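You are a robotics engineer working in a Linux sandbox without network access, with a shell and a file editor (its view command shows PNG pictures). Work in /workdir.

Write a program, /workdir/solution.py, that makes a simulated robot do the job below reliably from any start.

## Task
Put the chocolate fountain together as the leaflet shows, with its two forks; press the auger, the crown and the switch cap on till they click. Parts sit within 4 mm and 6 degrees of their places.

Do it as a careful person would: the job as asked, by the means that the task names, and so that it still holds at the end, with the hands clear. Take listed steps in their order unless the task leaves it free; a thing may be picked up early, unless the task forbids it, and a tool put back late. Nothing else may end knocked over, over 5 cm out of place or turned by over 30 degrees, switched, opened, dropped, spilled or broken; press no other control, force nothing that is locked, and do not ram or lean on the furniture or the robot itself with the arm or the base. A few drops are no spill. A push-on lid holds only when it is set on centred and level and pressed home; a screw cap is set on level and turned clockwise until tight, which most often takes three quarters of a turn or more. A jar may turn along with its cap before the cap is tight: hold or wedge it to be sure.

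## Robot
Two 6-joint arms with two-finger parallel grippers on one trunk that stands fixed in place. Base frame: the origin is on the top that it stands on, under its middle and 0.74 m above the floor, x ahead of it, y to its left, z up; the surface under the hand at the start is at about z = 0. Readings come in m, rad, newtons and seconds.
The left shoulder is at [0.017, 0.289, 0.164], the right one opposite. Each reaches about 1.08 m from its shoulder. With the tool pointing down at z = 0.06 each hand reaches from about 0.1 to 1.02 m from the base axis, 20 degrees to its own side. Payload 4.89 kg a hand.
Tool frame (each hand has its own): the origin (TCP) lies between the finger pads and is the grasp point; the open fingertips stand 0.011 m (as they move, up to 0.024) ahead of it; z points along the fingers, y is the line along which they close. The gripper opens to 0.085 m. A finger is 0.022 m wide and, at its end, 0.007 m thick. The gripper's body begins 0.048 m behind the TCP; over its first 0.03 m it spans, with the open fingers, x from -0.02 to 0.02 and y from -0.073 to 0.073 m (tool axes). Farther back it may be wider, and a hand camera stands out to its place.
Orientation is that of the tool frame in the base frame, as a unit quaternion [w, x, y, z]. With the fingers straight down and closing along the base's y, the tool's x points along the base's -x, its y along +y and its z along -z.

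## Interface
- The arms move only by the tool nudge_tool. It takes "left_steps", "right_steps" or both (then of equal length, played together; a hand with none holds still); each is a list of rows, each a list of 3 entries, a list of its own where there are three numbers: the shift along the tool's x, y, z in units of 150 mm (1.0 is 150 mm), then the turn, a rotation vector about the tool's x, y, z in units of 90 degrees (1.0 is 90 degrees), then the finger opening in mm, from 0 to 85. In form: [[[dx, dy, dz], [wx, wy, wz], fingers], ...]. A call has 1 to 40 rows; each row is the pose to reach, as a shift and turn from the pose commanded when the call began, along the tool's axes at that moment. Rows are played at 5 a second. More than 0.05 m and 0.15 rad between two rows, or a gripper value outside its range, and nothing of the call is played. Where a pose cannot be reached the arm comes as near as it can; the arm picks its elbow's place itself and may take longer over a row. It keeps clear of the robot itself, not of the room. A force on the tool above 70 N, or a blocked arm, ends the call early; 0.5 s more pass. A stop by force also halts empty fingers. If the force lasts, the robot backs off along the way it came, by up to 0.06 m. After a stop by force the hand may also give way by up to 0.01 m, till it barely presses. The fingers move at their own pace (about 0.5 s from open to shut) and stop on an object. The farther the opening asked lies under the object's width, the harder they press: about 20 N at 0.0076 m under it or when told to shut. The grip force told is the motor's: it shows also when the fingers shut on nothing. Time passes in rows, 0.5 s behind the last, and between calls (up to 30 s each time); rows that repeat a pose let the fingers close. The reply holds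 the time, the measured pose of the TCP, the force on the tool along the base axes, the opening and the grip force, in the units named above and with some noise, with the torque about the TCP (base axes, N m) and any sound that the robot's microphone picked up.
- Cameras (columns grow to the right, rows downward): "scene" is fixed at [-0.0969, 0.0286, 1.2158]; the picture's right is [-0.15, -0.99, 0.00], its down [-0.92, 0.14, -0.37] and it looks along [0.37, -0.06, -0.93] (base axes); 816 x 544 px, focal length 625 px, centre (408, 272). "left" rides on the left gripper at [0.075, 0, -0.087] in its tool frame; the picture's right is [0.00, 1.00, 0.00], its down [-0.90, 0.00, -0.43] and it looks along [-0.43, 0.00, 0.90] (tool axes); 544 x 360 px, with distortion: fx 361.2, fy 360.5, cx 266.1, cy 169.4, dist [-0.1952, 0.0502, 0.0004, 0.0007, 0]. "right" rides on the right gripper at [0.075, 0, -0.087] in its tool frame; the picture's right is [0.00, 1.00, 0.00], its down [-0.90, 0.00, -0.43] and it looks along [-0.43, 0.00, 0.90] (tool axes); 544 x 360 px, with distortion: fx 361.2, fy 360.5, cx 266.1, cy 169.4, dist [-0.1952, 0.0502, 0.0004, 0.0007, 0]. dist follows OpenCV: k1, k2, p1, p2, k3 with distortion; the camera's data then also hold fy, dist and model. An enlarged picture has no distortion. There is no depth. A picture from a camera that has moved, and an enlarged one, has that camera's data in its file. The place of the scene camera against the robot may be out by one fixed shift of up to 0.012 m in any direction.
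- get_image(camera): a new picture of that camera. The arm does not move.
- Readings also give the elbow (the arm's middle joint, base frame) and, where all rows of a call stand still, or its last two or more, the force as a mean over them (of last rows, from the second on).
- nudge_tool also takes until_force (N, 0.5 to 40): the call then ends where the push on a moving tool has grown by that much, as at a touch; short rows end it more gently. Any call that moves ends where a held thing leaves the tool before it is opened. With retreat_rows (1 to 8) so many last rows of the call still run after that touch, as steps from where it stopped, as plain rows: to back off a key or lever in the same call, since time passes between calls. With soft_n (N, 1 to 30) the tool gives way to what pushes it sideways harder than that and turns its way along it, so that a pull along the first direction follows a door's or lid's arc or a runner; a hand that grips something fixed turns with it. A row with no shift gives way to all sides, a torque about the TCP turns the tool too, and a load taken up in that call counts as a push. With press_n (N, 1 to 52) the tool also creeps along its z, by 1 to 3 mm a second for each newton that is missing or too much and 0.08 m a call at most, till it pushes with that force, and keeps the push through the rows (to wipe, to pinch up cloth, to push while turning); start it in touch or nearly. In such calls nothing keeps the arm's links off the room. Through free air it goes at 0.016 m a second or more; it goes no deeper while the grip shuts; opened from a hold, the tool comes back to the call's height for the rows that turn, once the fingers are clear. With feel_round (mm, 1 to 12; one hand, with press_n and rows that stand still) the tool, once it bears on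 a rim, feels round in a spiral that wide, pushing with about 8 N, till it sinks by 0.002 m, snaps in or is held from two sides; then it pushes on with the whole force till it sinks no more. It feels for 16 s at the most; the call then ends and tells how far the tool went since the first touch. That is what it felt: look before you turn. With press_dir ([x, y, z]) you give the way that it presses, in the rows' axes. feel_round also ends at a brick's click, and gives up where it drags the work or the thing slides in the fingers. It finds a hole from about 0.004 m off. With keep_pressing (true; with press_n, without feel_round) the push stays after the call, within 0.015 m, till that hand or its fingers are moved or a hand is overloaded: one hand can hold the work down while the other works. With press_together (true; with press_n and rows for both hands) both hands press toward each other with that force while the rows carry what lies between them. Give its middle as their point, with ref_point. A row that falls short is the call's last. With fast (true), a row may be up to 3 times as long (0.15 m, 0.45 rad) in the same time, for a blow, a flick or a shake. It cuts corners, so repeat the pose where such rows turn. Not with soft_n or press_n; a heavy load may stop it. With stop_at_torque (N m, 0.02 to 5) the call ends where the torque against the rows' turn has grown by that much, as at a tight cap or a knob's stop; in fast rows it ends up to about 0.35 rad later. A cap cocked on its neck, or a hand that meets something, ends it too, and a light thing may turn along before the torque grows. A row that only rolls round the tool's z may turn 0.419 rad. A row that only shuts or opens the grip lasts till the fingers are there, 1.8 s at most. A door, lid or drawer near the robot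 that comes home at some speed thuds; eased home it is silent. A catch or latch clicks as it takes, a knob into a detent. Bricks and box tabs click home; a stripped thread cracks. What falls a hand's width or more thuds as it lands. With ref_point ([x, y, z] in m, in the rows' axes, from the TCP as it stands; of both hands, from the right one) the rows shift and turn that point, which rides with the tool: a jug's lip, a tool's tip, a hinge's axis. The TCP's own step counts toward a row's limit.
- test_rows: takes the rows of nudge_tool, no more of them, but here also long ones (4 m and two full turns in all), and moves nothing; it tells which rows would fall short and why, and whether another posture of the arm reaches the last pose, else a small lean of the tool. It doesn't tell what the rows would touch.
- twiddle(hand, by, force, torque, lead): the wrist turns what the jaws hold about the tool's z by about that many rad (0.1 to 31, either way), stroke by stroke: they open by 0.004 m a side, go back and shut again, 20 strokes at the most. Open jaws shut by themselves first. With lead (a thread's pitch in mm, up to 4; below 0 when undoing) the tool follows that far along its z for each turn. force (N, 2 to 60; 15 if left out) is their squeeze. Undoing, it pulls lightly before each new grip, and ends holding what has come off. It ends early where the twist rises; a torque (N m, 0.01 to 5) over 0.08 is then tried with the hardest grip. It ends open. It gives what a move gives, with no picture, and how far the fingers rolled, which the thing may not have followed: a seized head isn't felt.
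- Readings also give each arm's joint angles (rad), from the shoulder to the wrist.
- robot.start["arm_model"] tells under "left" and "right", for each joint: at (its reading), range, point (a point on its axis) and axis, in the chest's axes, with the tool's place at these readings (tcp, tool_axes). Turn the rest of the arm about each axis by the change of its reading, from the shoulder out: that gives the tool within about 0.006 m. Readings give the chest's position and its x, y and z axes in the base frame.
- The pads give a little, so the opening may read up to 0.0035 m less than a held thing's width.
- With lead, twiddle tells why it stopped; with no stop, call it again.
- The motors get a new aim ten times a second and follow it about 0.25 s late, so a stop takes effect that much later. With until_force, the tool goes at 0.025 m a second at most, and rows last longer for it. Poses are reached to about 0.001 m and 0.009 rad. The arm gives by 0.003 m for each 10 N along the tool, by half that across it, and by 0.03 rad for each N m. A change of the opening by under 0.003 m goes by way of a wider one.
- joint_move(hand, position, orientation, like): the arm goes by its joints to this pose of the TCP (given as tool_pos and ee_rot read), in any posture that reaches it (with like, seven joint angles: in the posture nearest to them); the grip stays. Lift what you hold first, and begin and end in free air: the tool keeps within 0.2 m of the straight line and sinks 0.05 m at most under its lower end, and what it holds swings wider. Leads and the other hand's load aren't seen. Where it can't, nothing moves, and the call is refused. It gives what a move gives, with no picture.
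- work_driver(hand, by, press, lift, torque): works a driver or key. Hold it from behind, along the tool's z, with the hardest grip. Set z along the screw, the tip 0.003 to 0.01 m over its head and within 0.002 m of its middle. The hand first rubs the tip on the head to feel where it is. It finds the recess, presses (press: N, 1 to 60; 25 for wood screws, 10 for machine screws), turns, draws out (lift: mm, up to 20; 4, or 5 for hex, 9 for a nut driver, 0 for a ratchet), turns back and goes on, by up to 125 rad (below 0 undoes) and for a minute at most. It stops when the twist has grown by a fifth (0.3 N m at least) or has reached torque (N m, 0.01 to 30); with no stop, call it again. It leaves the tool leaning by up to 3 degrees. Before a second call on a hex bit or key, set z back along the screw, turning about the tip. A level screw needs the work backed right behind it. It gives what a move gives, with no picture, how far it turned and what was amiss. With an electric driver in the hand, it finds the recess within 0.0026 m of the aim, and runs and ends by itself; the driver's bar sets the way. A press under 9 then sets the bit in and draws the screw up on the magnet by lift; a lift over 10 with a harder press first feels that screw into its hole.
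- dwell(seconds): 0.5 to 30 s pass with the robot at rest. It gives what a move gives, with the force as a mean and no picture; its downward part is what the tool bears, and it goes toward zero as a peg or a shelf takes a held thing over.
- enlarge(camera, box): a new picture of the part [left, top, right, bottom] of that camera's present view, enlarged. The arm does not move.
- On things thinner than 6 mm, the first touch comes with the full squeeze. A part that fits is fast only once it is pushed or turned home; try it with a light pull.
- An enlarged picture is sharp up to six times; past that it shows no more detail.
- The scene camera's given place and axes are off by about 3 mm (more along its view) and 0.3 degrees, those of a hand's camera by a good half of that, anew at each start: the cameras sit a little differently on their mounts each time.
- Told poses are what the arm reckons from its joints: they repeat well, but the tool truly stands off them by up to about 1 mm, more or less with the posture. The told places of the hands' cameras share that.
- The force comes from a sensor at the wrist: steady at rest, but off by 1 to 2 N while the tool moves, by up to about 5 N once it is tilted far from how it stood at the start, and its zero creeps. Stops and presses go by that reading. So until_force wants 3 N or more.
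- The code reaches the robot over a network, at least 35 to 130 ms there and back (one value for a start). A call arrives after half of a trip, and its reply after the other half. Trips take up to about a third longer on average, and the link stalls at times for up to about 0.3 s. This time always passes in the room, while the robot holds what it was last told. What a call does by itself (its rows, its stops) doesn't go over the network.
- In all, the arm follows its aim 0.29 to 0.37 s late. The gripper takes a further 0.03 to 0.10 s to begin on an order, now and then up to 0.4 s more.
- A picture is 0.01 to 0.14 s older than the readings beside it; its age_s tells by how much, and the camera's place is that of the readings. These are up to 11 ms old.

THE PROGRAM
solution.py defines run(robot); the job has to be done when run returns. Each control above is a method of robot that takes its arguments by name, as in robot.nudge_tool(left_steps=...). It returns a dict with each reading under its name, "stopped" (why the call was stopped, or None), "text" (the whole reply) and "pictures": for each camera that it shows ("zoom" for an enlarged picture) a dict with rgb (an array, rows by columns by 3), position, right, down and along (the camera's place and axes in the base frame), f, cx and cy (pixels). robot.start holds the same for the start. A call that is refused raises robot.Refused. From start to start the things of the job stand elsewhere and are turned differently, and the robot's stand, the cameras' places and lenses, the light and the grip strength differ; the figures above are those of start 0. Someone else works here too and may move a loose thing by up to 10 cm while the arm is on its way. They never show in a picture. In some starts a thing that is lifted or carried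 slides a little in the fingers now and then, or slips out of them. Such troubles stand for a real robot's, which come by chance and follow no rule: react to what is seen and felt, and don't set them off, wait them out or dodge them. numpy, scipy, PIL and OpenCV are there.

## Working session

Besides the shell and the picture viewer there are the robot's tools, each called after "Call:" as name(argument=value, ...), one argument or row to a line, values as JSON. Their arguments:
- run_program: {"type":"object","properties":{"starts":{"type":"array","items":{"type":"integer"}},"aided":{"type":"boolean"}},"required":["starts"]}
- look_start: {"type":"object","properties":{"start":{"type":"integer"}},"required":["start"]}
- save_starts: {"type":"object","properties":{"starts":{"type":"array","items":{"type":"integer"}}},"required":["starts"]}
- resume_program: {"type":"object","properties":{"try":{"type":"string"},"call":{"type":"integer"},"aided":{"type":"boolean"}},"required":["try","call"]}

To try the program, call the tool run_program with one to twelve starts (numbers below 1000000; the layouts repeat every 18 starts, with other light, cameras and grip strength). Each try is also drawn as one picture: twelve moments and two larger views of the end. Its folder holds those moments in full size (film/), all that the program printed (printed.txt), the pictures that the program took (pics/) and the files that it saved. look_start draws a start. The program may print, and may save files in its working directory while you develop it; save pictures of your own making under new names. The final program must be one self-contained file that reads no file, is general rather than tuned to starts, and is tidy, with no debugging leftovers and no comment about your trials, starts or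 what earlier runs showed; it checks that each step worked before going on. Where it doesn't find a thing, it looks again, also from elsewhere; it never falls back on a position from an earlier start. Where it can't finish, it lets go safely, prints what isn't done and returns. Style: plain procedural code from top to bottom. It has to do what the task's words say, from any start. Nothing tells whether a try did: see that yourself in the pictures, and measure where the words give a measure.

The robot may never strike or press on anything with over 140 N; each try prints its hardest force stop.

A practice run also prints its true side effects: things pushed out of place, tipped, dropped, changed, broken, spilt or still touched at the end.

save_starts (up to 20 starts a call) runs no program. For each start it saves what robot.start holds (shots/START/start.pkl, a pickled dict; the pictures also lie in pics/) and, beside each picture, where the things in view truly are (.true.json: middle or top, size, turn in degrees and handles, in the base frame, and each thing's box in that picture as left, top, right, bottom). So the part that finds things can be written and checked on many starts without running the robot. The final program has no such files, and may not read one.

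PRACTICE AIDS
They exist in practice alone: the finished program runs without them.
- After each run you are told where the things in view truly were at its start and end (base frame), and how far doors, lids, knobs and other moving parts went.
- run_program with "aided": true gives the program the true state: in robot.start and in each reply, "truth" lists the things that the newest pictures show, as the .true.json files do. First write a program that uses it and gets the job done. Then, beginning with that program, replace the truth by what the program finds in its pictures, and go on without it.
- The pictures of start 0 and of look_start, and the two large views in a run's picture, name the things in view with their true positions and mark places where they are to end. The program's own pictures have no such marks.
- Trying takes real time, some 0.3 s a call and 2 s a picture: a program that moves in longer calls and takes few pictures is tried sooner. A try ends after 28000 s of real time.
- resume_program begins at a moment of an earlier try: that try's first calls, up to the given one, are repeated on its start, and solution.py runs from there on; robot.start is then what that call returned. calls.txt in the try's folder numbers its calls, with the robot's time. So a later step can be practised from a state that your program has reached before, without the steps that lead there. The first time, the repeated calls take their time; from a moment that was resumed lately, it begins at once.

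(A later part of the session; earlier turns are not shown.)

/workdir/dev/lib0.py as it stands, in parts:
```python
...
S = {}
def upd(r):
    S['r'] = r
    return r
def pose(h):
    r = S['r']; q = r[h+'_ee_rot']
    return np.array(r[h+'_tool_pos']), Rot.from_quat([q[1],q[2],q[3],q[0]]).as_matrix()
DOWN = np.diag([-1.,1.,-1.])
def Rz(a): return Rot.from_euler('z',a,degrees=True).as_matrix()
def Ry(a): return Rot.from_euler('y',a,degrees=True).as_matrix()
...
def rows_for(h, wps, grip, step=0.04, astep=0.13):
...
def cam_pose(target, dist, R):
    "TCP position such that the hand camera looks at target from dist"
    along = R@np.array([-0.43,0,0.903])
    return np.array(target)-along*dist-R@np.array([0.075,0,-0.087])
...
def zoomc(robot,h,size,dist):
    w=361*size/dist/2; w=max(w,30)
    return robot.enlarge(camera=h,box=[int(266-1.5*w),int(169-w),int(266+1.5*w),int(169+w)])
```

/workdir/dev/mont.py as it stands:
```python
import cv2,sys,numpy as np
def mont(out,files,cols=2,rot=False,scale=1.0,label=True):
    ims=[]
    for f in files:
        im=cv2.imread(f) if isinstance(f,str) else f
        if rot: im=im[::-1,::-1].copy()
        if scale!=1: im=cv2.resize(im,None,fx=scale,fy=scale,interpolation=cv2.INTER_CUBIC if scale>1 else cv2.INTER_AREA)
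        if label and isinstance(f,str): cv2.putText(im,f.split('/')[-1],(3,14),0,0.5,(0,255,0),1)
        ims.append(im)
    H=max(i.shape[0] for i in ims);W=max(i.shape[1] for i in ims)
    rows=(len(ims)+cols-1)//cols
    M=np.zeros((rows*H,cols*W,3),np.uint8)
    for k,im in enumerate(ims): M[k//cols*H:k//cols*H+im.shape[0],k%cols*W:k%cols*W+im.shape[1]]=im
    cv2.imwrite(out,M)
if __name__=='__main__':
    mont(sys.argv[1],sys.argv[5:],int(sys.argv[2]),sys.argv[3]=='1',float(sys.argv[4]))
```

View /workdir/tmp/a.png

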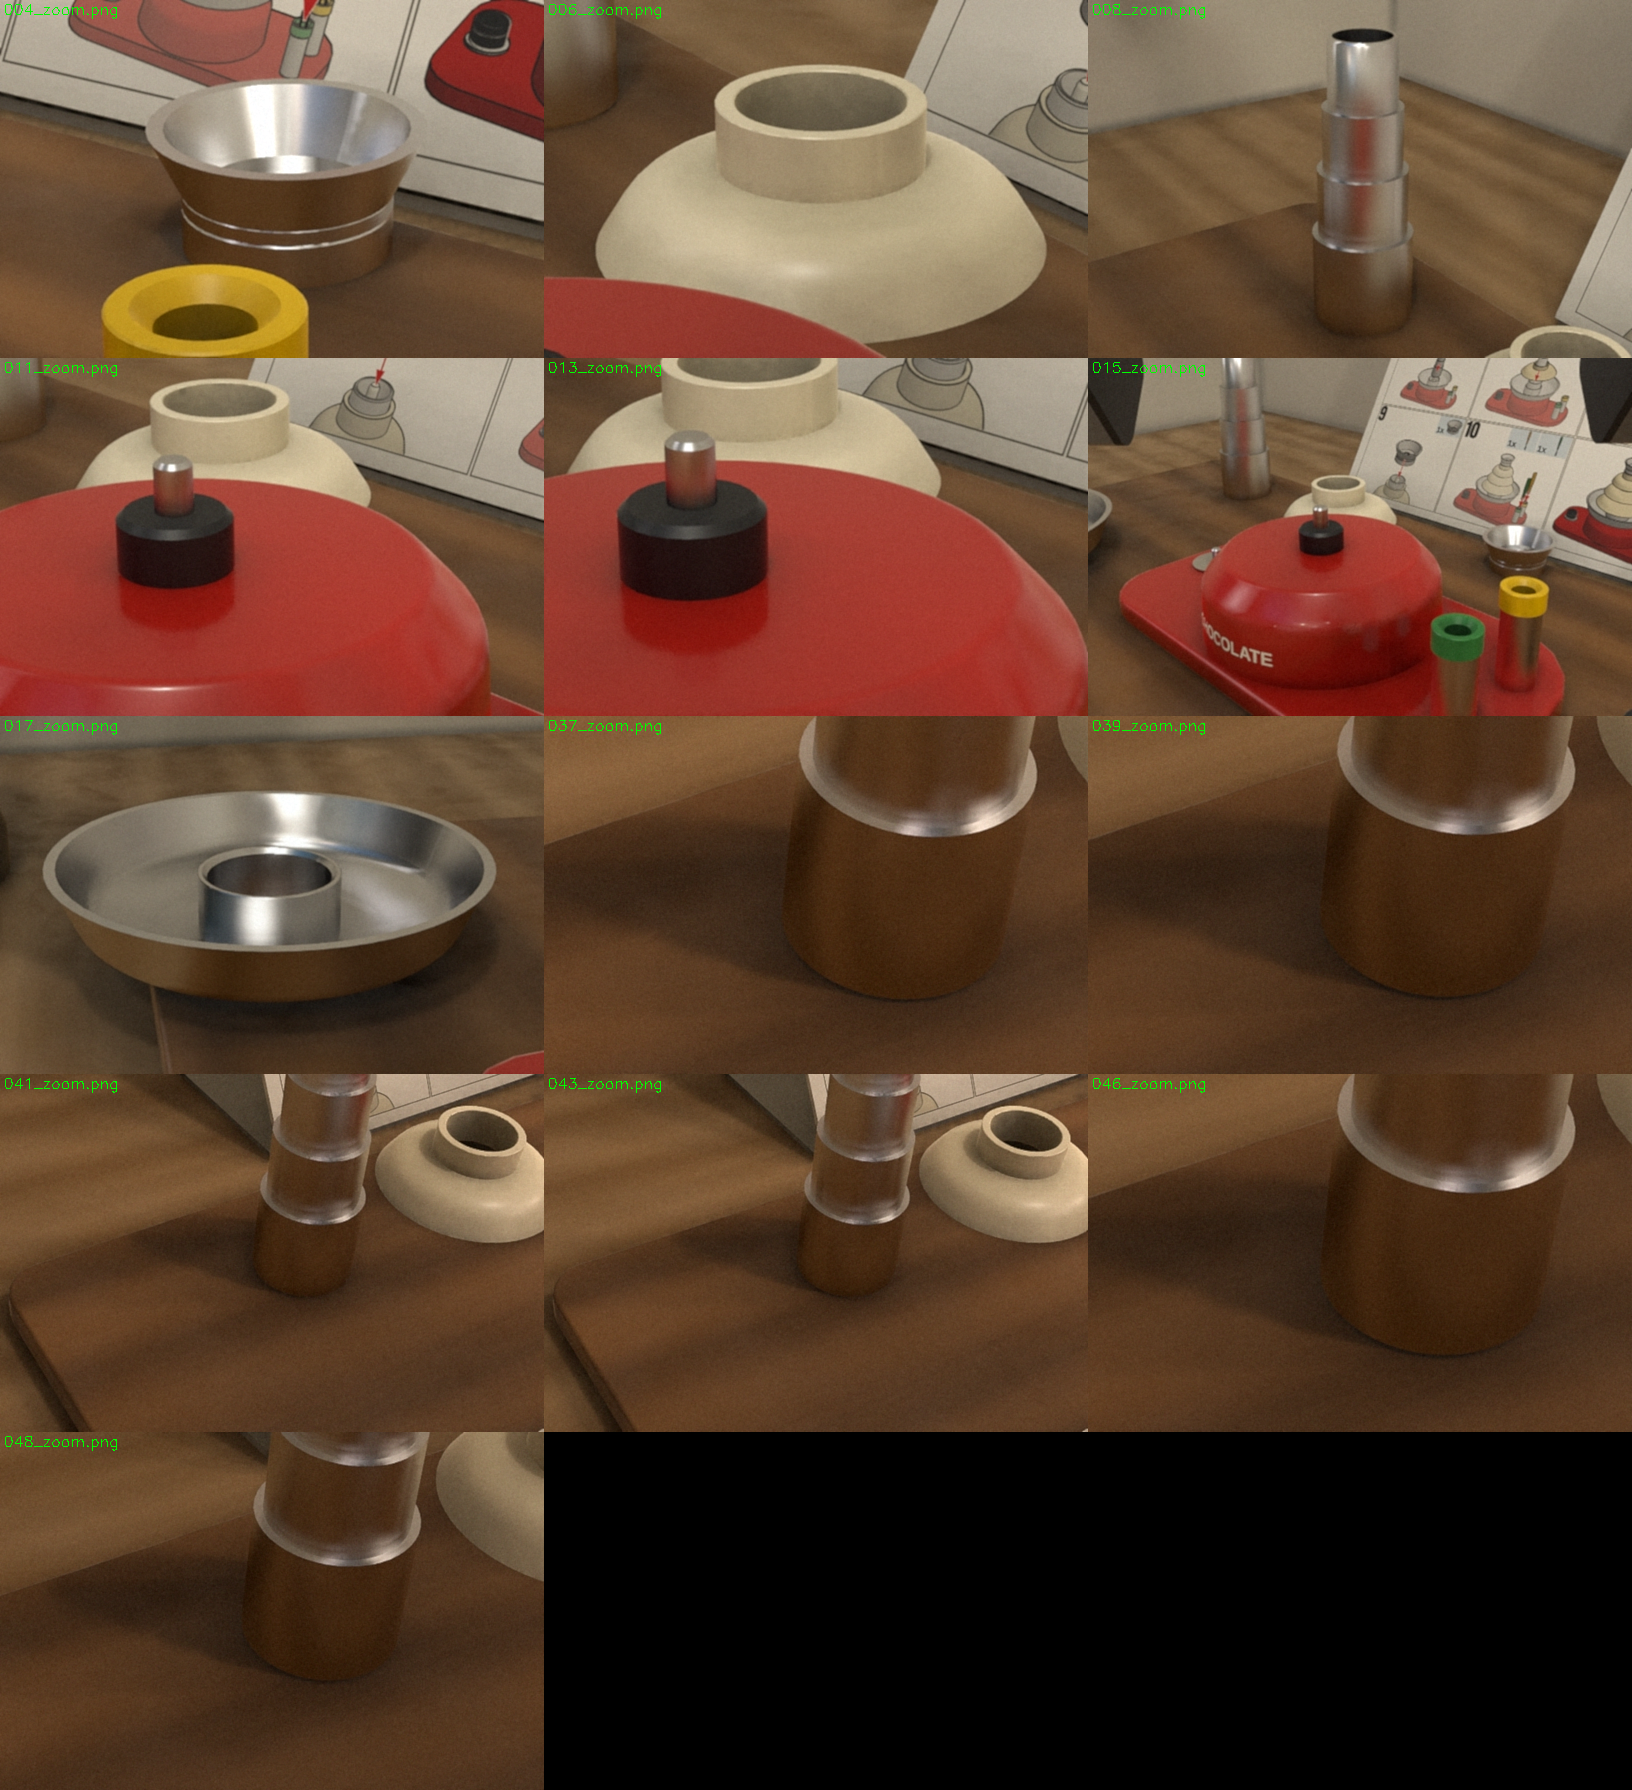

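View /workdir/tmp/b.png

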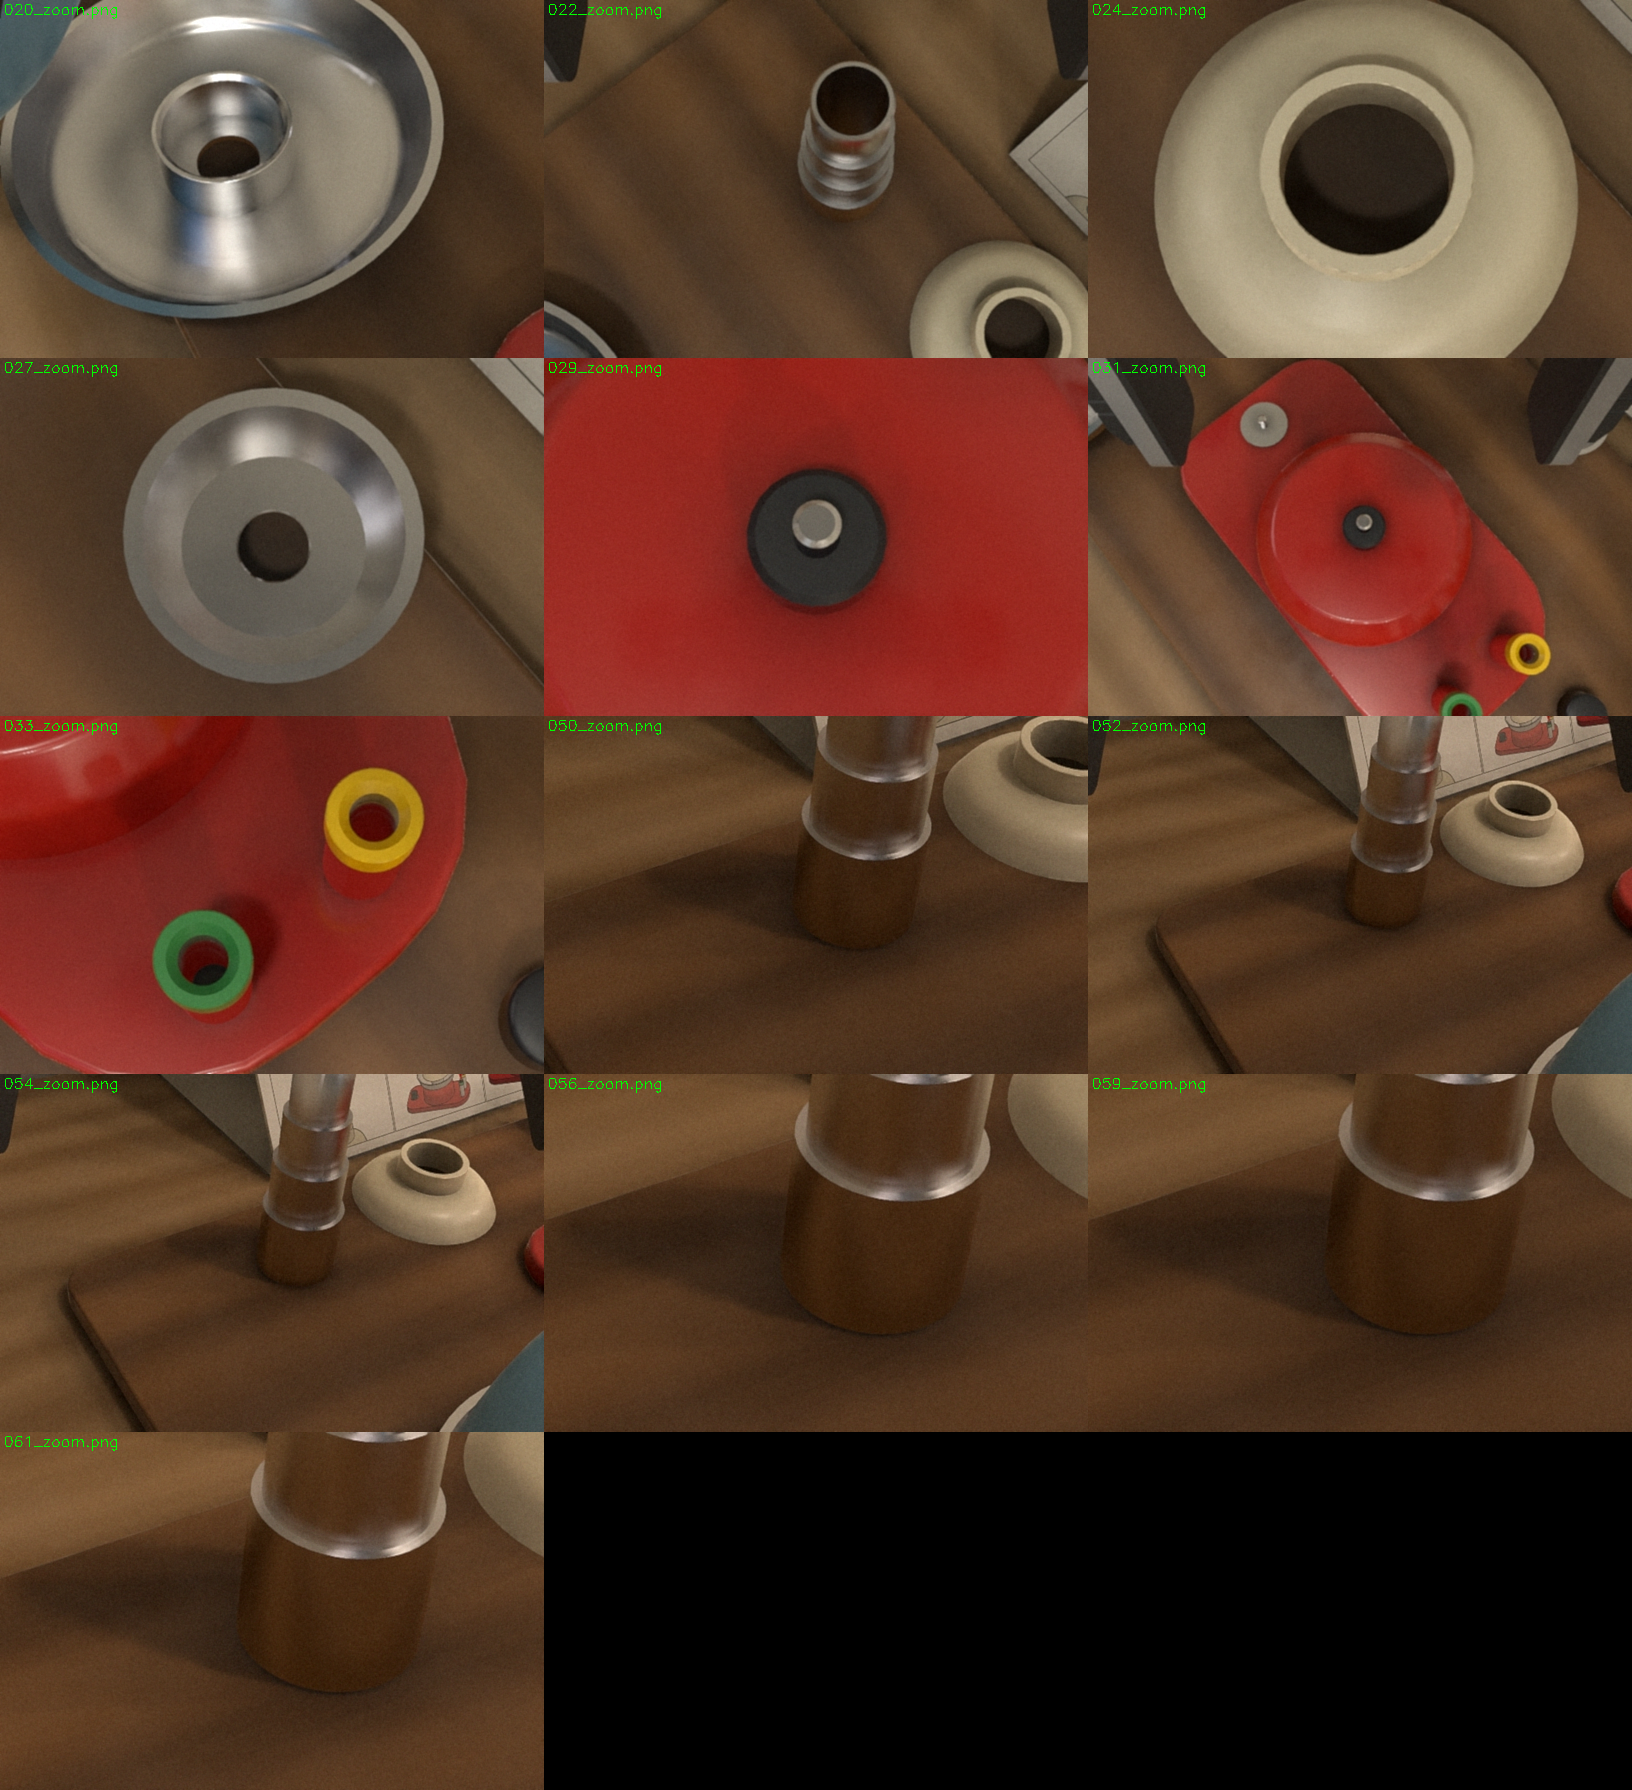

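View /workdir/tmp/c.png

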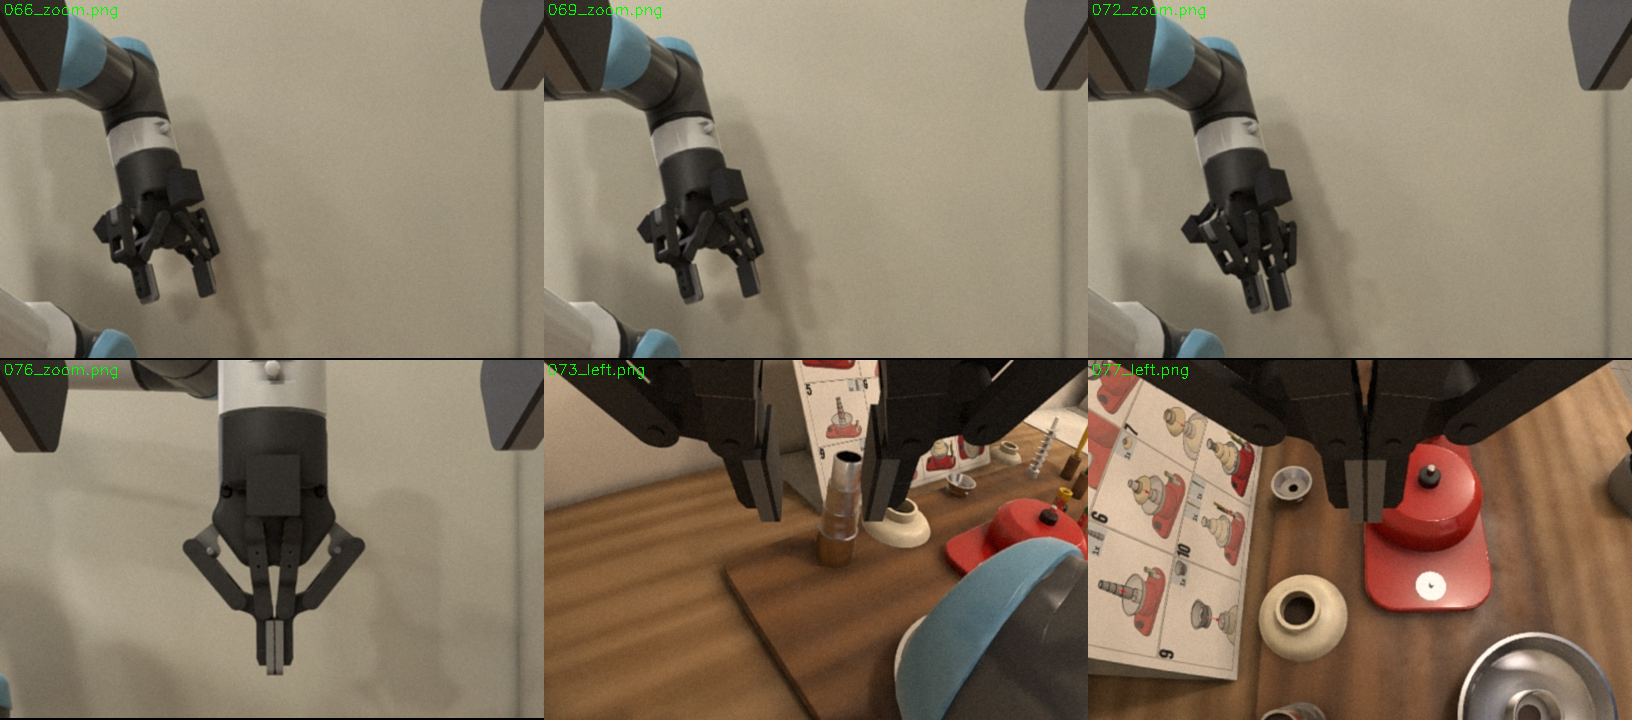

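```bash
cd /workdir; cat > dev/kin.py <<'E'
import numpy as np
SIDE = {"left": -1.0, "right": 1.0}
FOOT = {"left": np.array([0.06,0.42,0.164]), "right": np.array([0.06,-0.42,0.164])}
UP=np.array([0,0,1.])
def fk(h,q):
    q=np.atleast_2d(q); s=SIDE[h]
    yaw=s*q[:,0]; zero=0*yaw
    u=np.stack([np.cos(yaw),np.sin(yaw),zero],-1); n=np.stack([-np.sin(yaw),np.cos(yaw),zero],-1)
    lean=lambda t: np.sin(t)[:,None]*u+np.cos(t)[:,None]*UP
    elbow=FOOT[h]+0.425*lean(q[:,1]); wrist=elbow+0.392*lean(q[:,1]+q[:,2])
    a=lean(q[:,1]+q[:,2]-q[:,3]+np.pi/2)
    z=np.cos(q[:,4:5])*s*n+np.sin(q[:,4:5])*np.cross(n,a)
    x=-a*np.cos(q[:,5:6])-s*np.cross(z,a)*np.sin(q[:,5:6])
    p=wrist+s*0.134*n+0.1*a+0.242*z
    return p,np.stack([x,np.cross(z,x),z],-1)
def ik(h,p,R):
    p=np.atleast_2d(p);R=np.reshape(R,(-1,3,3)); s=SIDE[h]
    x,z=R[:,:,0],R[:,:,2]
    w=p-0.242*z-FOOT[h]
    with np.errstate(invalid='ignore'):
        yaw=np.arctan2(w[:,1],w[:,0])-np.arcsin(s*0.134/np.hypot(w[:,0],w[:,1])); zero=0*yaw
        u=np.stack([np.cos(yaw),np.sin(yaw),zero],-1); n=np.stack([-np.sin(yaw),np.cos(yaw),zero],-1)
        a=np.cross(z,n); a/=np.linalg.norm(a,axis=1,keepdims=True)
        w=w-0.1*a; out,up=(w*u).sum(1),w[:,2]
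        q3=np.arccos((out**2+up**2-0.425**2-0.392**2)/(2*0.425*0.392))
        q2=np.arctan2(out,up)-np.arctan2(0.392*np.sin(q3),0.425+0.392*np.cos(q3))
        q4=q2+q3-np.arctan2(-a[:,2],(a*u).sum(1))
        q5=np.arccos(s*(z*n).sum(1))
        q6=np.arctan2(-s*(x*np.cross(z,a)).sum(1),-(x*a).sum(1))
    return np.stack([s*yaw,q2,q3,q4,q5,q6],-1)
E
python3 - <<'E'
import sys,pickle; sys.path.insert(0,'dev')
from kin import *
from scipy.spatial.transform import Rotation as Rot
np.set_printoptions(precision=4,suppress=True)
for s in (0,3,7,12):
    d=pickle.load(open(f'shots/{s}/start.pkl','rb'))
    for h in SIDE:
        q=np.delete(d[h+'_joint angles'],2); p,R=fk(h,q)
        print(h,p[0]-d[h+'_tool_pos'],ik(h,p,R)[0]-q, Rot.from_matrix(R[0]).as_quat())
p,R=fk('left',[0.702,-0.086,1.81,2.068,1.848,0.656]);print(p,Rot.from_matrix(R[0]).as_quat())
for s in range(18):
    d=pickle.load(open(f'shots/{s}/start.pkl','rb'))
    for h in SIDE:
        q=d[h+'_ee_rot'];R=Rot.from_quat([*q[1:],q[0]]).as_matrix();c=d['pictures'][h]
        if s<4: print(s,h,R.T@(c['position']-d[h+'_tool_pos']),R.T@c['along'],R.T@c['right'],c['f'],c['cx'],c['cy'])
E
```

```text
left [-0.0001 -0.0003 -0.0007] [-0. -0.  0.  0.  0. -0.] [ 0.      1.      0.0003 -0.0004]
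right [-0.0005  0.0002 -0.0003] [ 0. -0.  0.  0.  0.  0.] [-0.001   1.     -0.0001 -0.    ]
left [-0.     -0.     -0.0005] [0. 0. 0. 0. 0. 0.] [ 0.      1.      0.0003 -0.0004]
right [0.0003 0.0003 0.    ] [ 0. -0.  0.  0.  0. -0.] [-0.      1.     -0.0001 -0.    ]
left [-0.0001  0.0003 -0.0003] [ 0. -0.  0.  0.  0. -0.] [ 0.      1.      0.0002 -0.0005]
right [-0.0004  0.0004 -0.0009] [ 0. -0.  0. -0.  0.  0.] [-0.     1.    -0.    -0.001]
left [-0.0007 -0.0006 -0.0003] [ 0.  0. -0.  0.  0.  0.] [ 0.001   1.      0.0003 -0.0004]
right [-0.0008 -0.0003 -0.0004] [-0. -0.  0.  0.  0.  0.] [ 0.001   1.      0.0002 -0.0005]
[[0.416  0.0302 0.3422]] [-0.0012  0.9761 -0.0005  0.2174]
0 left [ 0.0743  0.0001 -0.0873] [-0.4313  0.0004  0.9022] [-0.0006  1.     -0.0007] 361.2 266.1 169.4
0 right [ 0.0751  0.0005 -0.0877] [-0.4311  0.0004  0.9023] [-0.0003  1.     -0.0006] 361.2 266.1 169.4
1 left [ 0.0746 -0.0008 -0.0874] [-0.4302 -0.0001  0.9027] [0.0012 1.     0.0007] 361.2 266.1 169.4
1 right [ 0.0745 -0.0006 -0.0879] [-0.4313  0.0008  0.9021] [ 0.0012  1.     -0.0003] 361.2 266.1 169.4
2 left [ 0.0758 -0.0004 -0.0876] [-0.4309 -0.0006  0.9024] [-0.0013  1.     -0.    ] 361.2 266.1 169.4
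2 right [ 0.0752 -0.0006 -0.088 ] [-0.4299  0.0009  0.9029] [-0.0004  1.     -0.0011] 361.2 266.1 169.4
3 left [ 0.0752 -0.0006 -0.087 ] [-0.4304 -0.0003  0.9026] [0.0013 1.     0.0009] 361.2 266.1 169.4
3 right [ 0.0745 -0.0003 -0.0879] [-0.4301 -0.0003  0.9028] [0.0007 1.     0.0006] 361.2 266.1 169.4
```

```bash
cd /workdir; cat >> dev/lib0.py <<'E'
def goj(robot,h,p,R,grip=85):
    q0=np.delete(S['r'][h+'_joint angles'],2); q1=ik(h,np.array(p,float),R)[0]
    if not np.isfinite(q1).all(): print('no ik',p); return None
    for n in range(2,200):
        P,RR=fk(h,np.linspace(q0,q1,n+1))
        if np.linalg.norm(np.diff(P,axis=0),axis=1).max()<0.04 and (Rot.from_matrix(RR[1:])*Rot.from_matrix(RR[:-1]).inv()).magnitude().max()<0.13: break
    for k in range(1,n+1,36):
        rows=rows_for(h,list(zip(P[k:k+36],RR[k:k+36])),grip,0.049,0.149)
        r=upd(robot.nudge_tool(**{h+'_steps':rows}))
    e=np.linalg.norm(pose(h)[0]-p)
    if e>0.003 or r['stopped']: print('short',h,p,e,r['stopped'])
    return r
E
cat > dev/e3.py <<'E'
def run(robot):
    upd(robot.start)
    T={'basin':([0.239,0.285,0.032],0.13),'tower':([0.458,0.287,0.08],0.15),'middle':([0.47,0.174,0.031],0.075),'base':([0.333,0.04,0.05],0.2),'hub':([0.333,0.04,0.08],0.06),'pin':([0.333,0.14,0.035],0.06),
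       'sleeve':([0.333,-0.065,0.055],0.08),'crown':([0.491,0.015,0.027],0.06),'cap':([0.369,-0.129,0.024],0.06),'small':([0.557,-0.249,0.016],0.06),'large':([0.263,-0.255,0.031],0.09),'auger':([0.468,-0.205,0.078],0.14),'green':([0.379,-0.23,0.075],0.14),
       'mast':([0,0,0.1],0.3)}
    def look(h,n,az,tilt,d):
        p,s=T[n]; R=Rz(az)@Ry(-tilt)@DOWN
        r=goj(robot,h,cam_pose(p,d,R),R)
        zoomc(robot,h,s,d)
    goj(robot,'right',[0.40,-0.6,0.35],DOWN)
    goj(robot,'left',[0.40,0.1,0.35],DOWN)
    for n,az,t in (('pin',-120,30),('cap',-120,35),('auger',-60,42),('green',-80,42),('small',-55,35),('large',-95,35),('sleeve',-120,30),('mast',-140,30)):
        look('left',n,az,t,0.38)
    goj(robot,'left',[0.40,0.0,0.35],Rz(-60)@DOWN)
    for n in ('large','green','auger','small','cap','pin'):
        look('left',n,-60,-15,0.3)
    R=Rz(-170)@DOWN
    goj(robot,'left',[0.20,0.0,0.45],Rz(-120)@DOWN); robot.get_image(camera='left')
    goj(robot,'left',[0.20,0.0,0.45],Rz(-170)@Ry(-45)@DOWN); robot.get_image(camera='left')
    goj(robot,'left',[0.40,0.2,0.3],DOWN)
    R=Rz(90)@Ry(-64.5)@DOWN
    goj(robot,'right',cam_pose([0.40,0.2,0.37],0.42,R),R)
    for az,g in ((0,85),(-90,85),(-90,40),(0,40)):
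        goj(robot,'left',[0.40,0.2,0.3],Rz(az)@DOWN,g)
        robot.enlarge(camera='right',box=[266-150,169-100,266+150,169+100])
        r=robot.get_image(camera='left'); c=r['pictures']['left']; p,R=pose('left'); print(R.T@(c['position']-p),R.T@c['along'])
E
cat dev/lib0.py dev/kin.py dev/e3.py > solution.py
```

```text
(no output)
```

Call:
run_program(
  starts=[1],
)

```text
start 1: the program ran to its end; ended at 61 s after 48 calls; force stops 0; side effects: none; picture: runs/005_start1/film.png
truly, at the start (base frame, m): fountain basin middle [0.239, 0.285, 0.032], turned 175.0 degrees; fountain tower middle [0.458, 0.287, 0.08], turned -80.0 degrees; large tier middle [0.263, -0.255, 0.031], turned 33.0 degrees; middle tier middle [0.47, 0.174, 0.031], turned 90.0 degrees; small tier middle [0.557, -0.249, 0.016], turned 43.0 degrees; dipping fork middle [0.379, -0.23, 0.075], turned -90.0 degrees; dipping fork middle [0.429, -0.29, 0.075], turned -90.0 degrees; auger middle [0.468, -0.205, 0.078], turned -90.0 degrees; fountain crown middle [0.491, 0.015, 0.027], turned -14.0 degrees; switch cap middle [0.369, -0.129, 0.024], turned -141.0 degrees; fountain leaflet middle [0.641, 0.035, 0.133], turned -88.0 degrees; fountain base middle [0.333, 0.04, 0.056], turned -90.0 degrees; walnut board middle [0.353, 0.04, 0.033], turned -90.0 degrees
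truly, at the end (base frame, m): fountain basin middle [0.239, 0.285, 0.032], turned 175.0 degrees; fountain tower middle [0.458, 0.287, 0.08], turned -80.0 degrees; large tier middle [0.263, -0.255, 0.031], turned 33.0 degrees; middle tier middle [0.47, 0.174, 0.031], turned 90.0 degrees; small tier middle [0.557, -0.249, 0.016], turned 43.0 degrees; dipping fork middle [0.379, -0.23, 0.075], turned -90.0 degrees; dipping fork middle [0.429, -0.29, 0.075], turned -90.0 degrees; auger middle [0.468, -0.205, 0.078], turned -90.0 degrees; fountain crown middle [0.491, 0.015, 0.027], turned -14.0 degrees; switch cap middle [0.369, -0.129, 0.024], turned -141.0 degrees; fountain base middle [0.333, 0.04, 0.056], turned -90.0 degrees; walnut board middle [0.353, 0.04, 0.033], turned -90.0 degrees; fountain leaflet middle [0.641, 0.035, 0.133], turned -88.0 degrees
short left [ 0.26071841 -0.25104818  0.22260999] 0.017263509969835836 None
no ik [ 0.55471841 -0.24504818  0.20760999]
[ 0.0751504 -0.0003001 -0.0870001] [-4.31814720e-01  7.99705602e-05  9.01879971e-01]
[ 7.46240633e-02 -3.46130493e-05 -8.73947251e-02] [-4.31179776e-01  9.44499405e-05  9.02192663e-01]
[ 7.46240633e-02 -3.46130493e-05 -8.73947251e-02] [-4.31278361e-01  5.94730224e-04  9.02191815e-01]
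[ 0.07503287 -0.00042418 -0.08735599] [-0.43039617 -0.00154054  0.90264944]
```

```bash
cd /workdir; P=$(ls -d runs/* | tail -1)/pics; Z=($(ls $P/*zoom.png)); L=($(ls $P/*left.png)); python3 dev/mont.py tmp/a.png 3 1 1 ${Z[@]:0:12}; python3 dev/mont.py tmp/b.png 3 1 1 ${Z[@]:12:6} ${L[@]:1:3}
```

```text
(no output)
```

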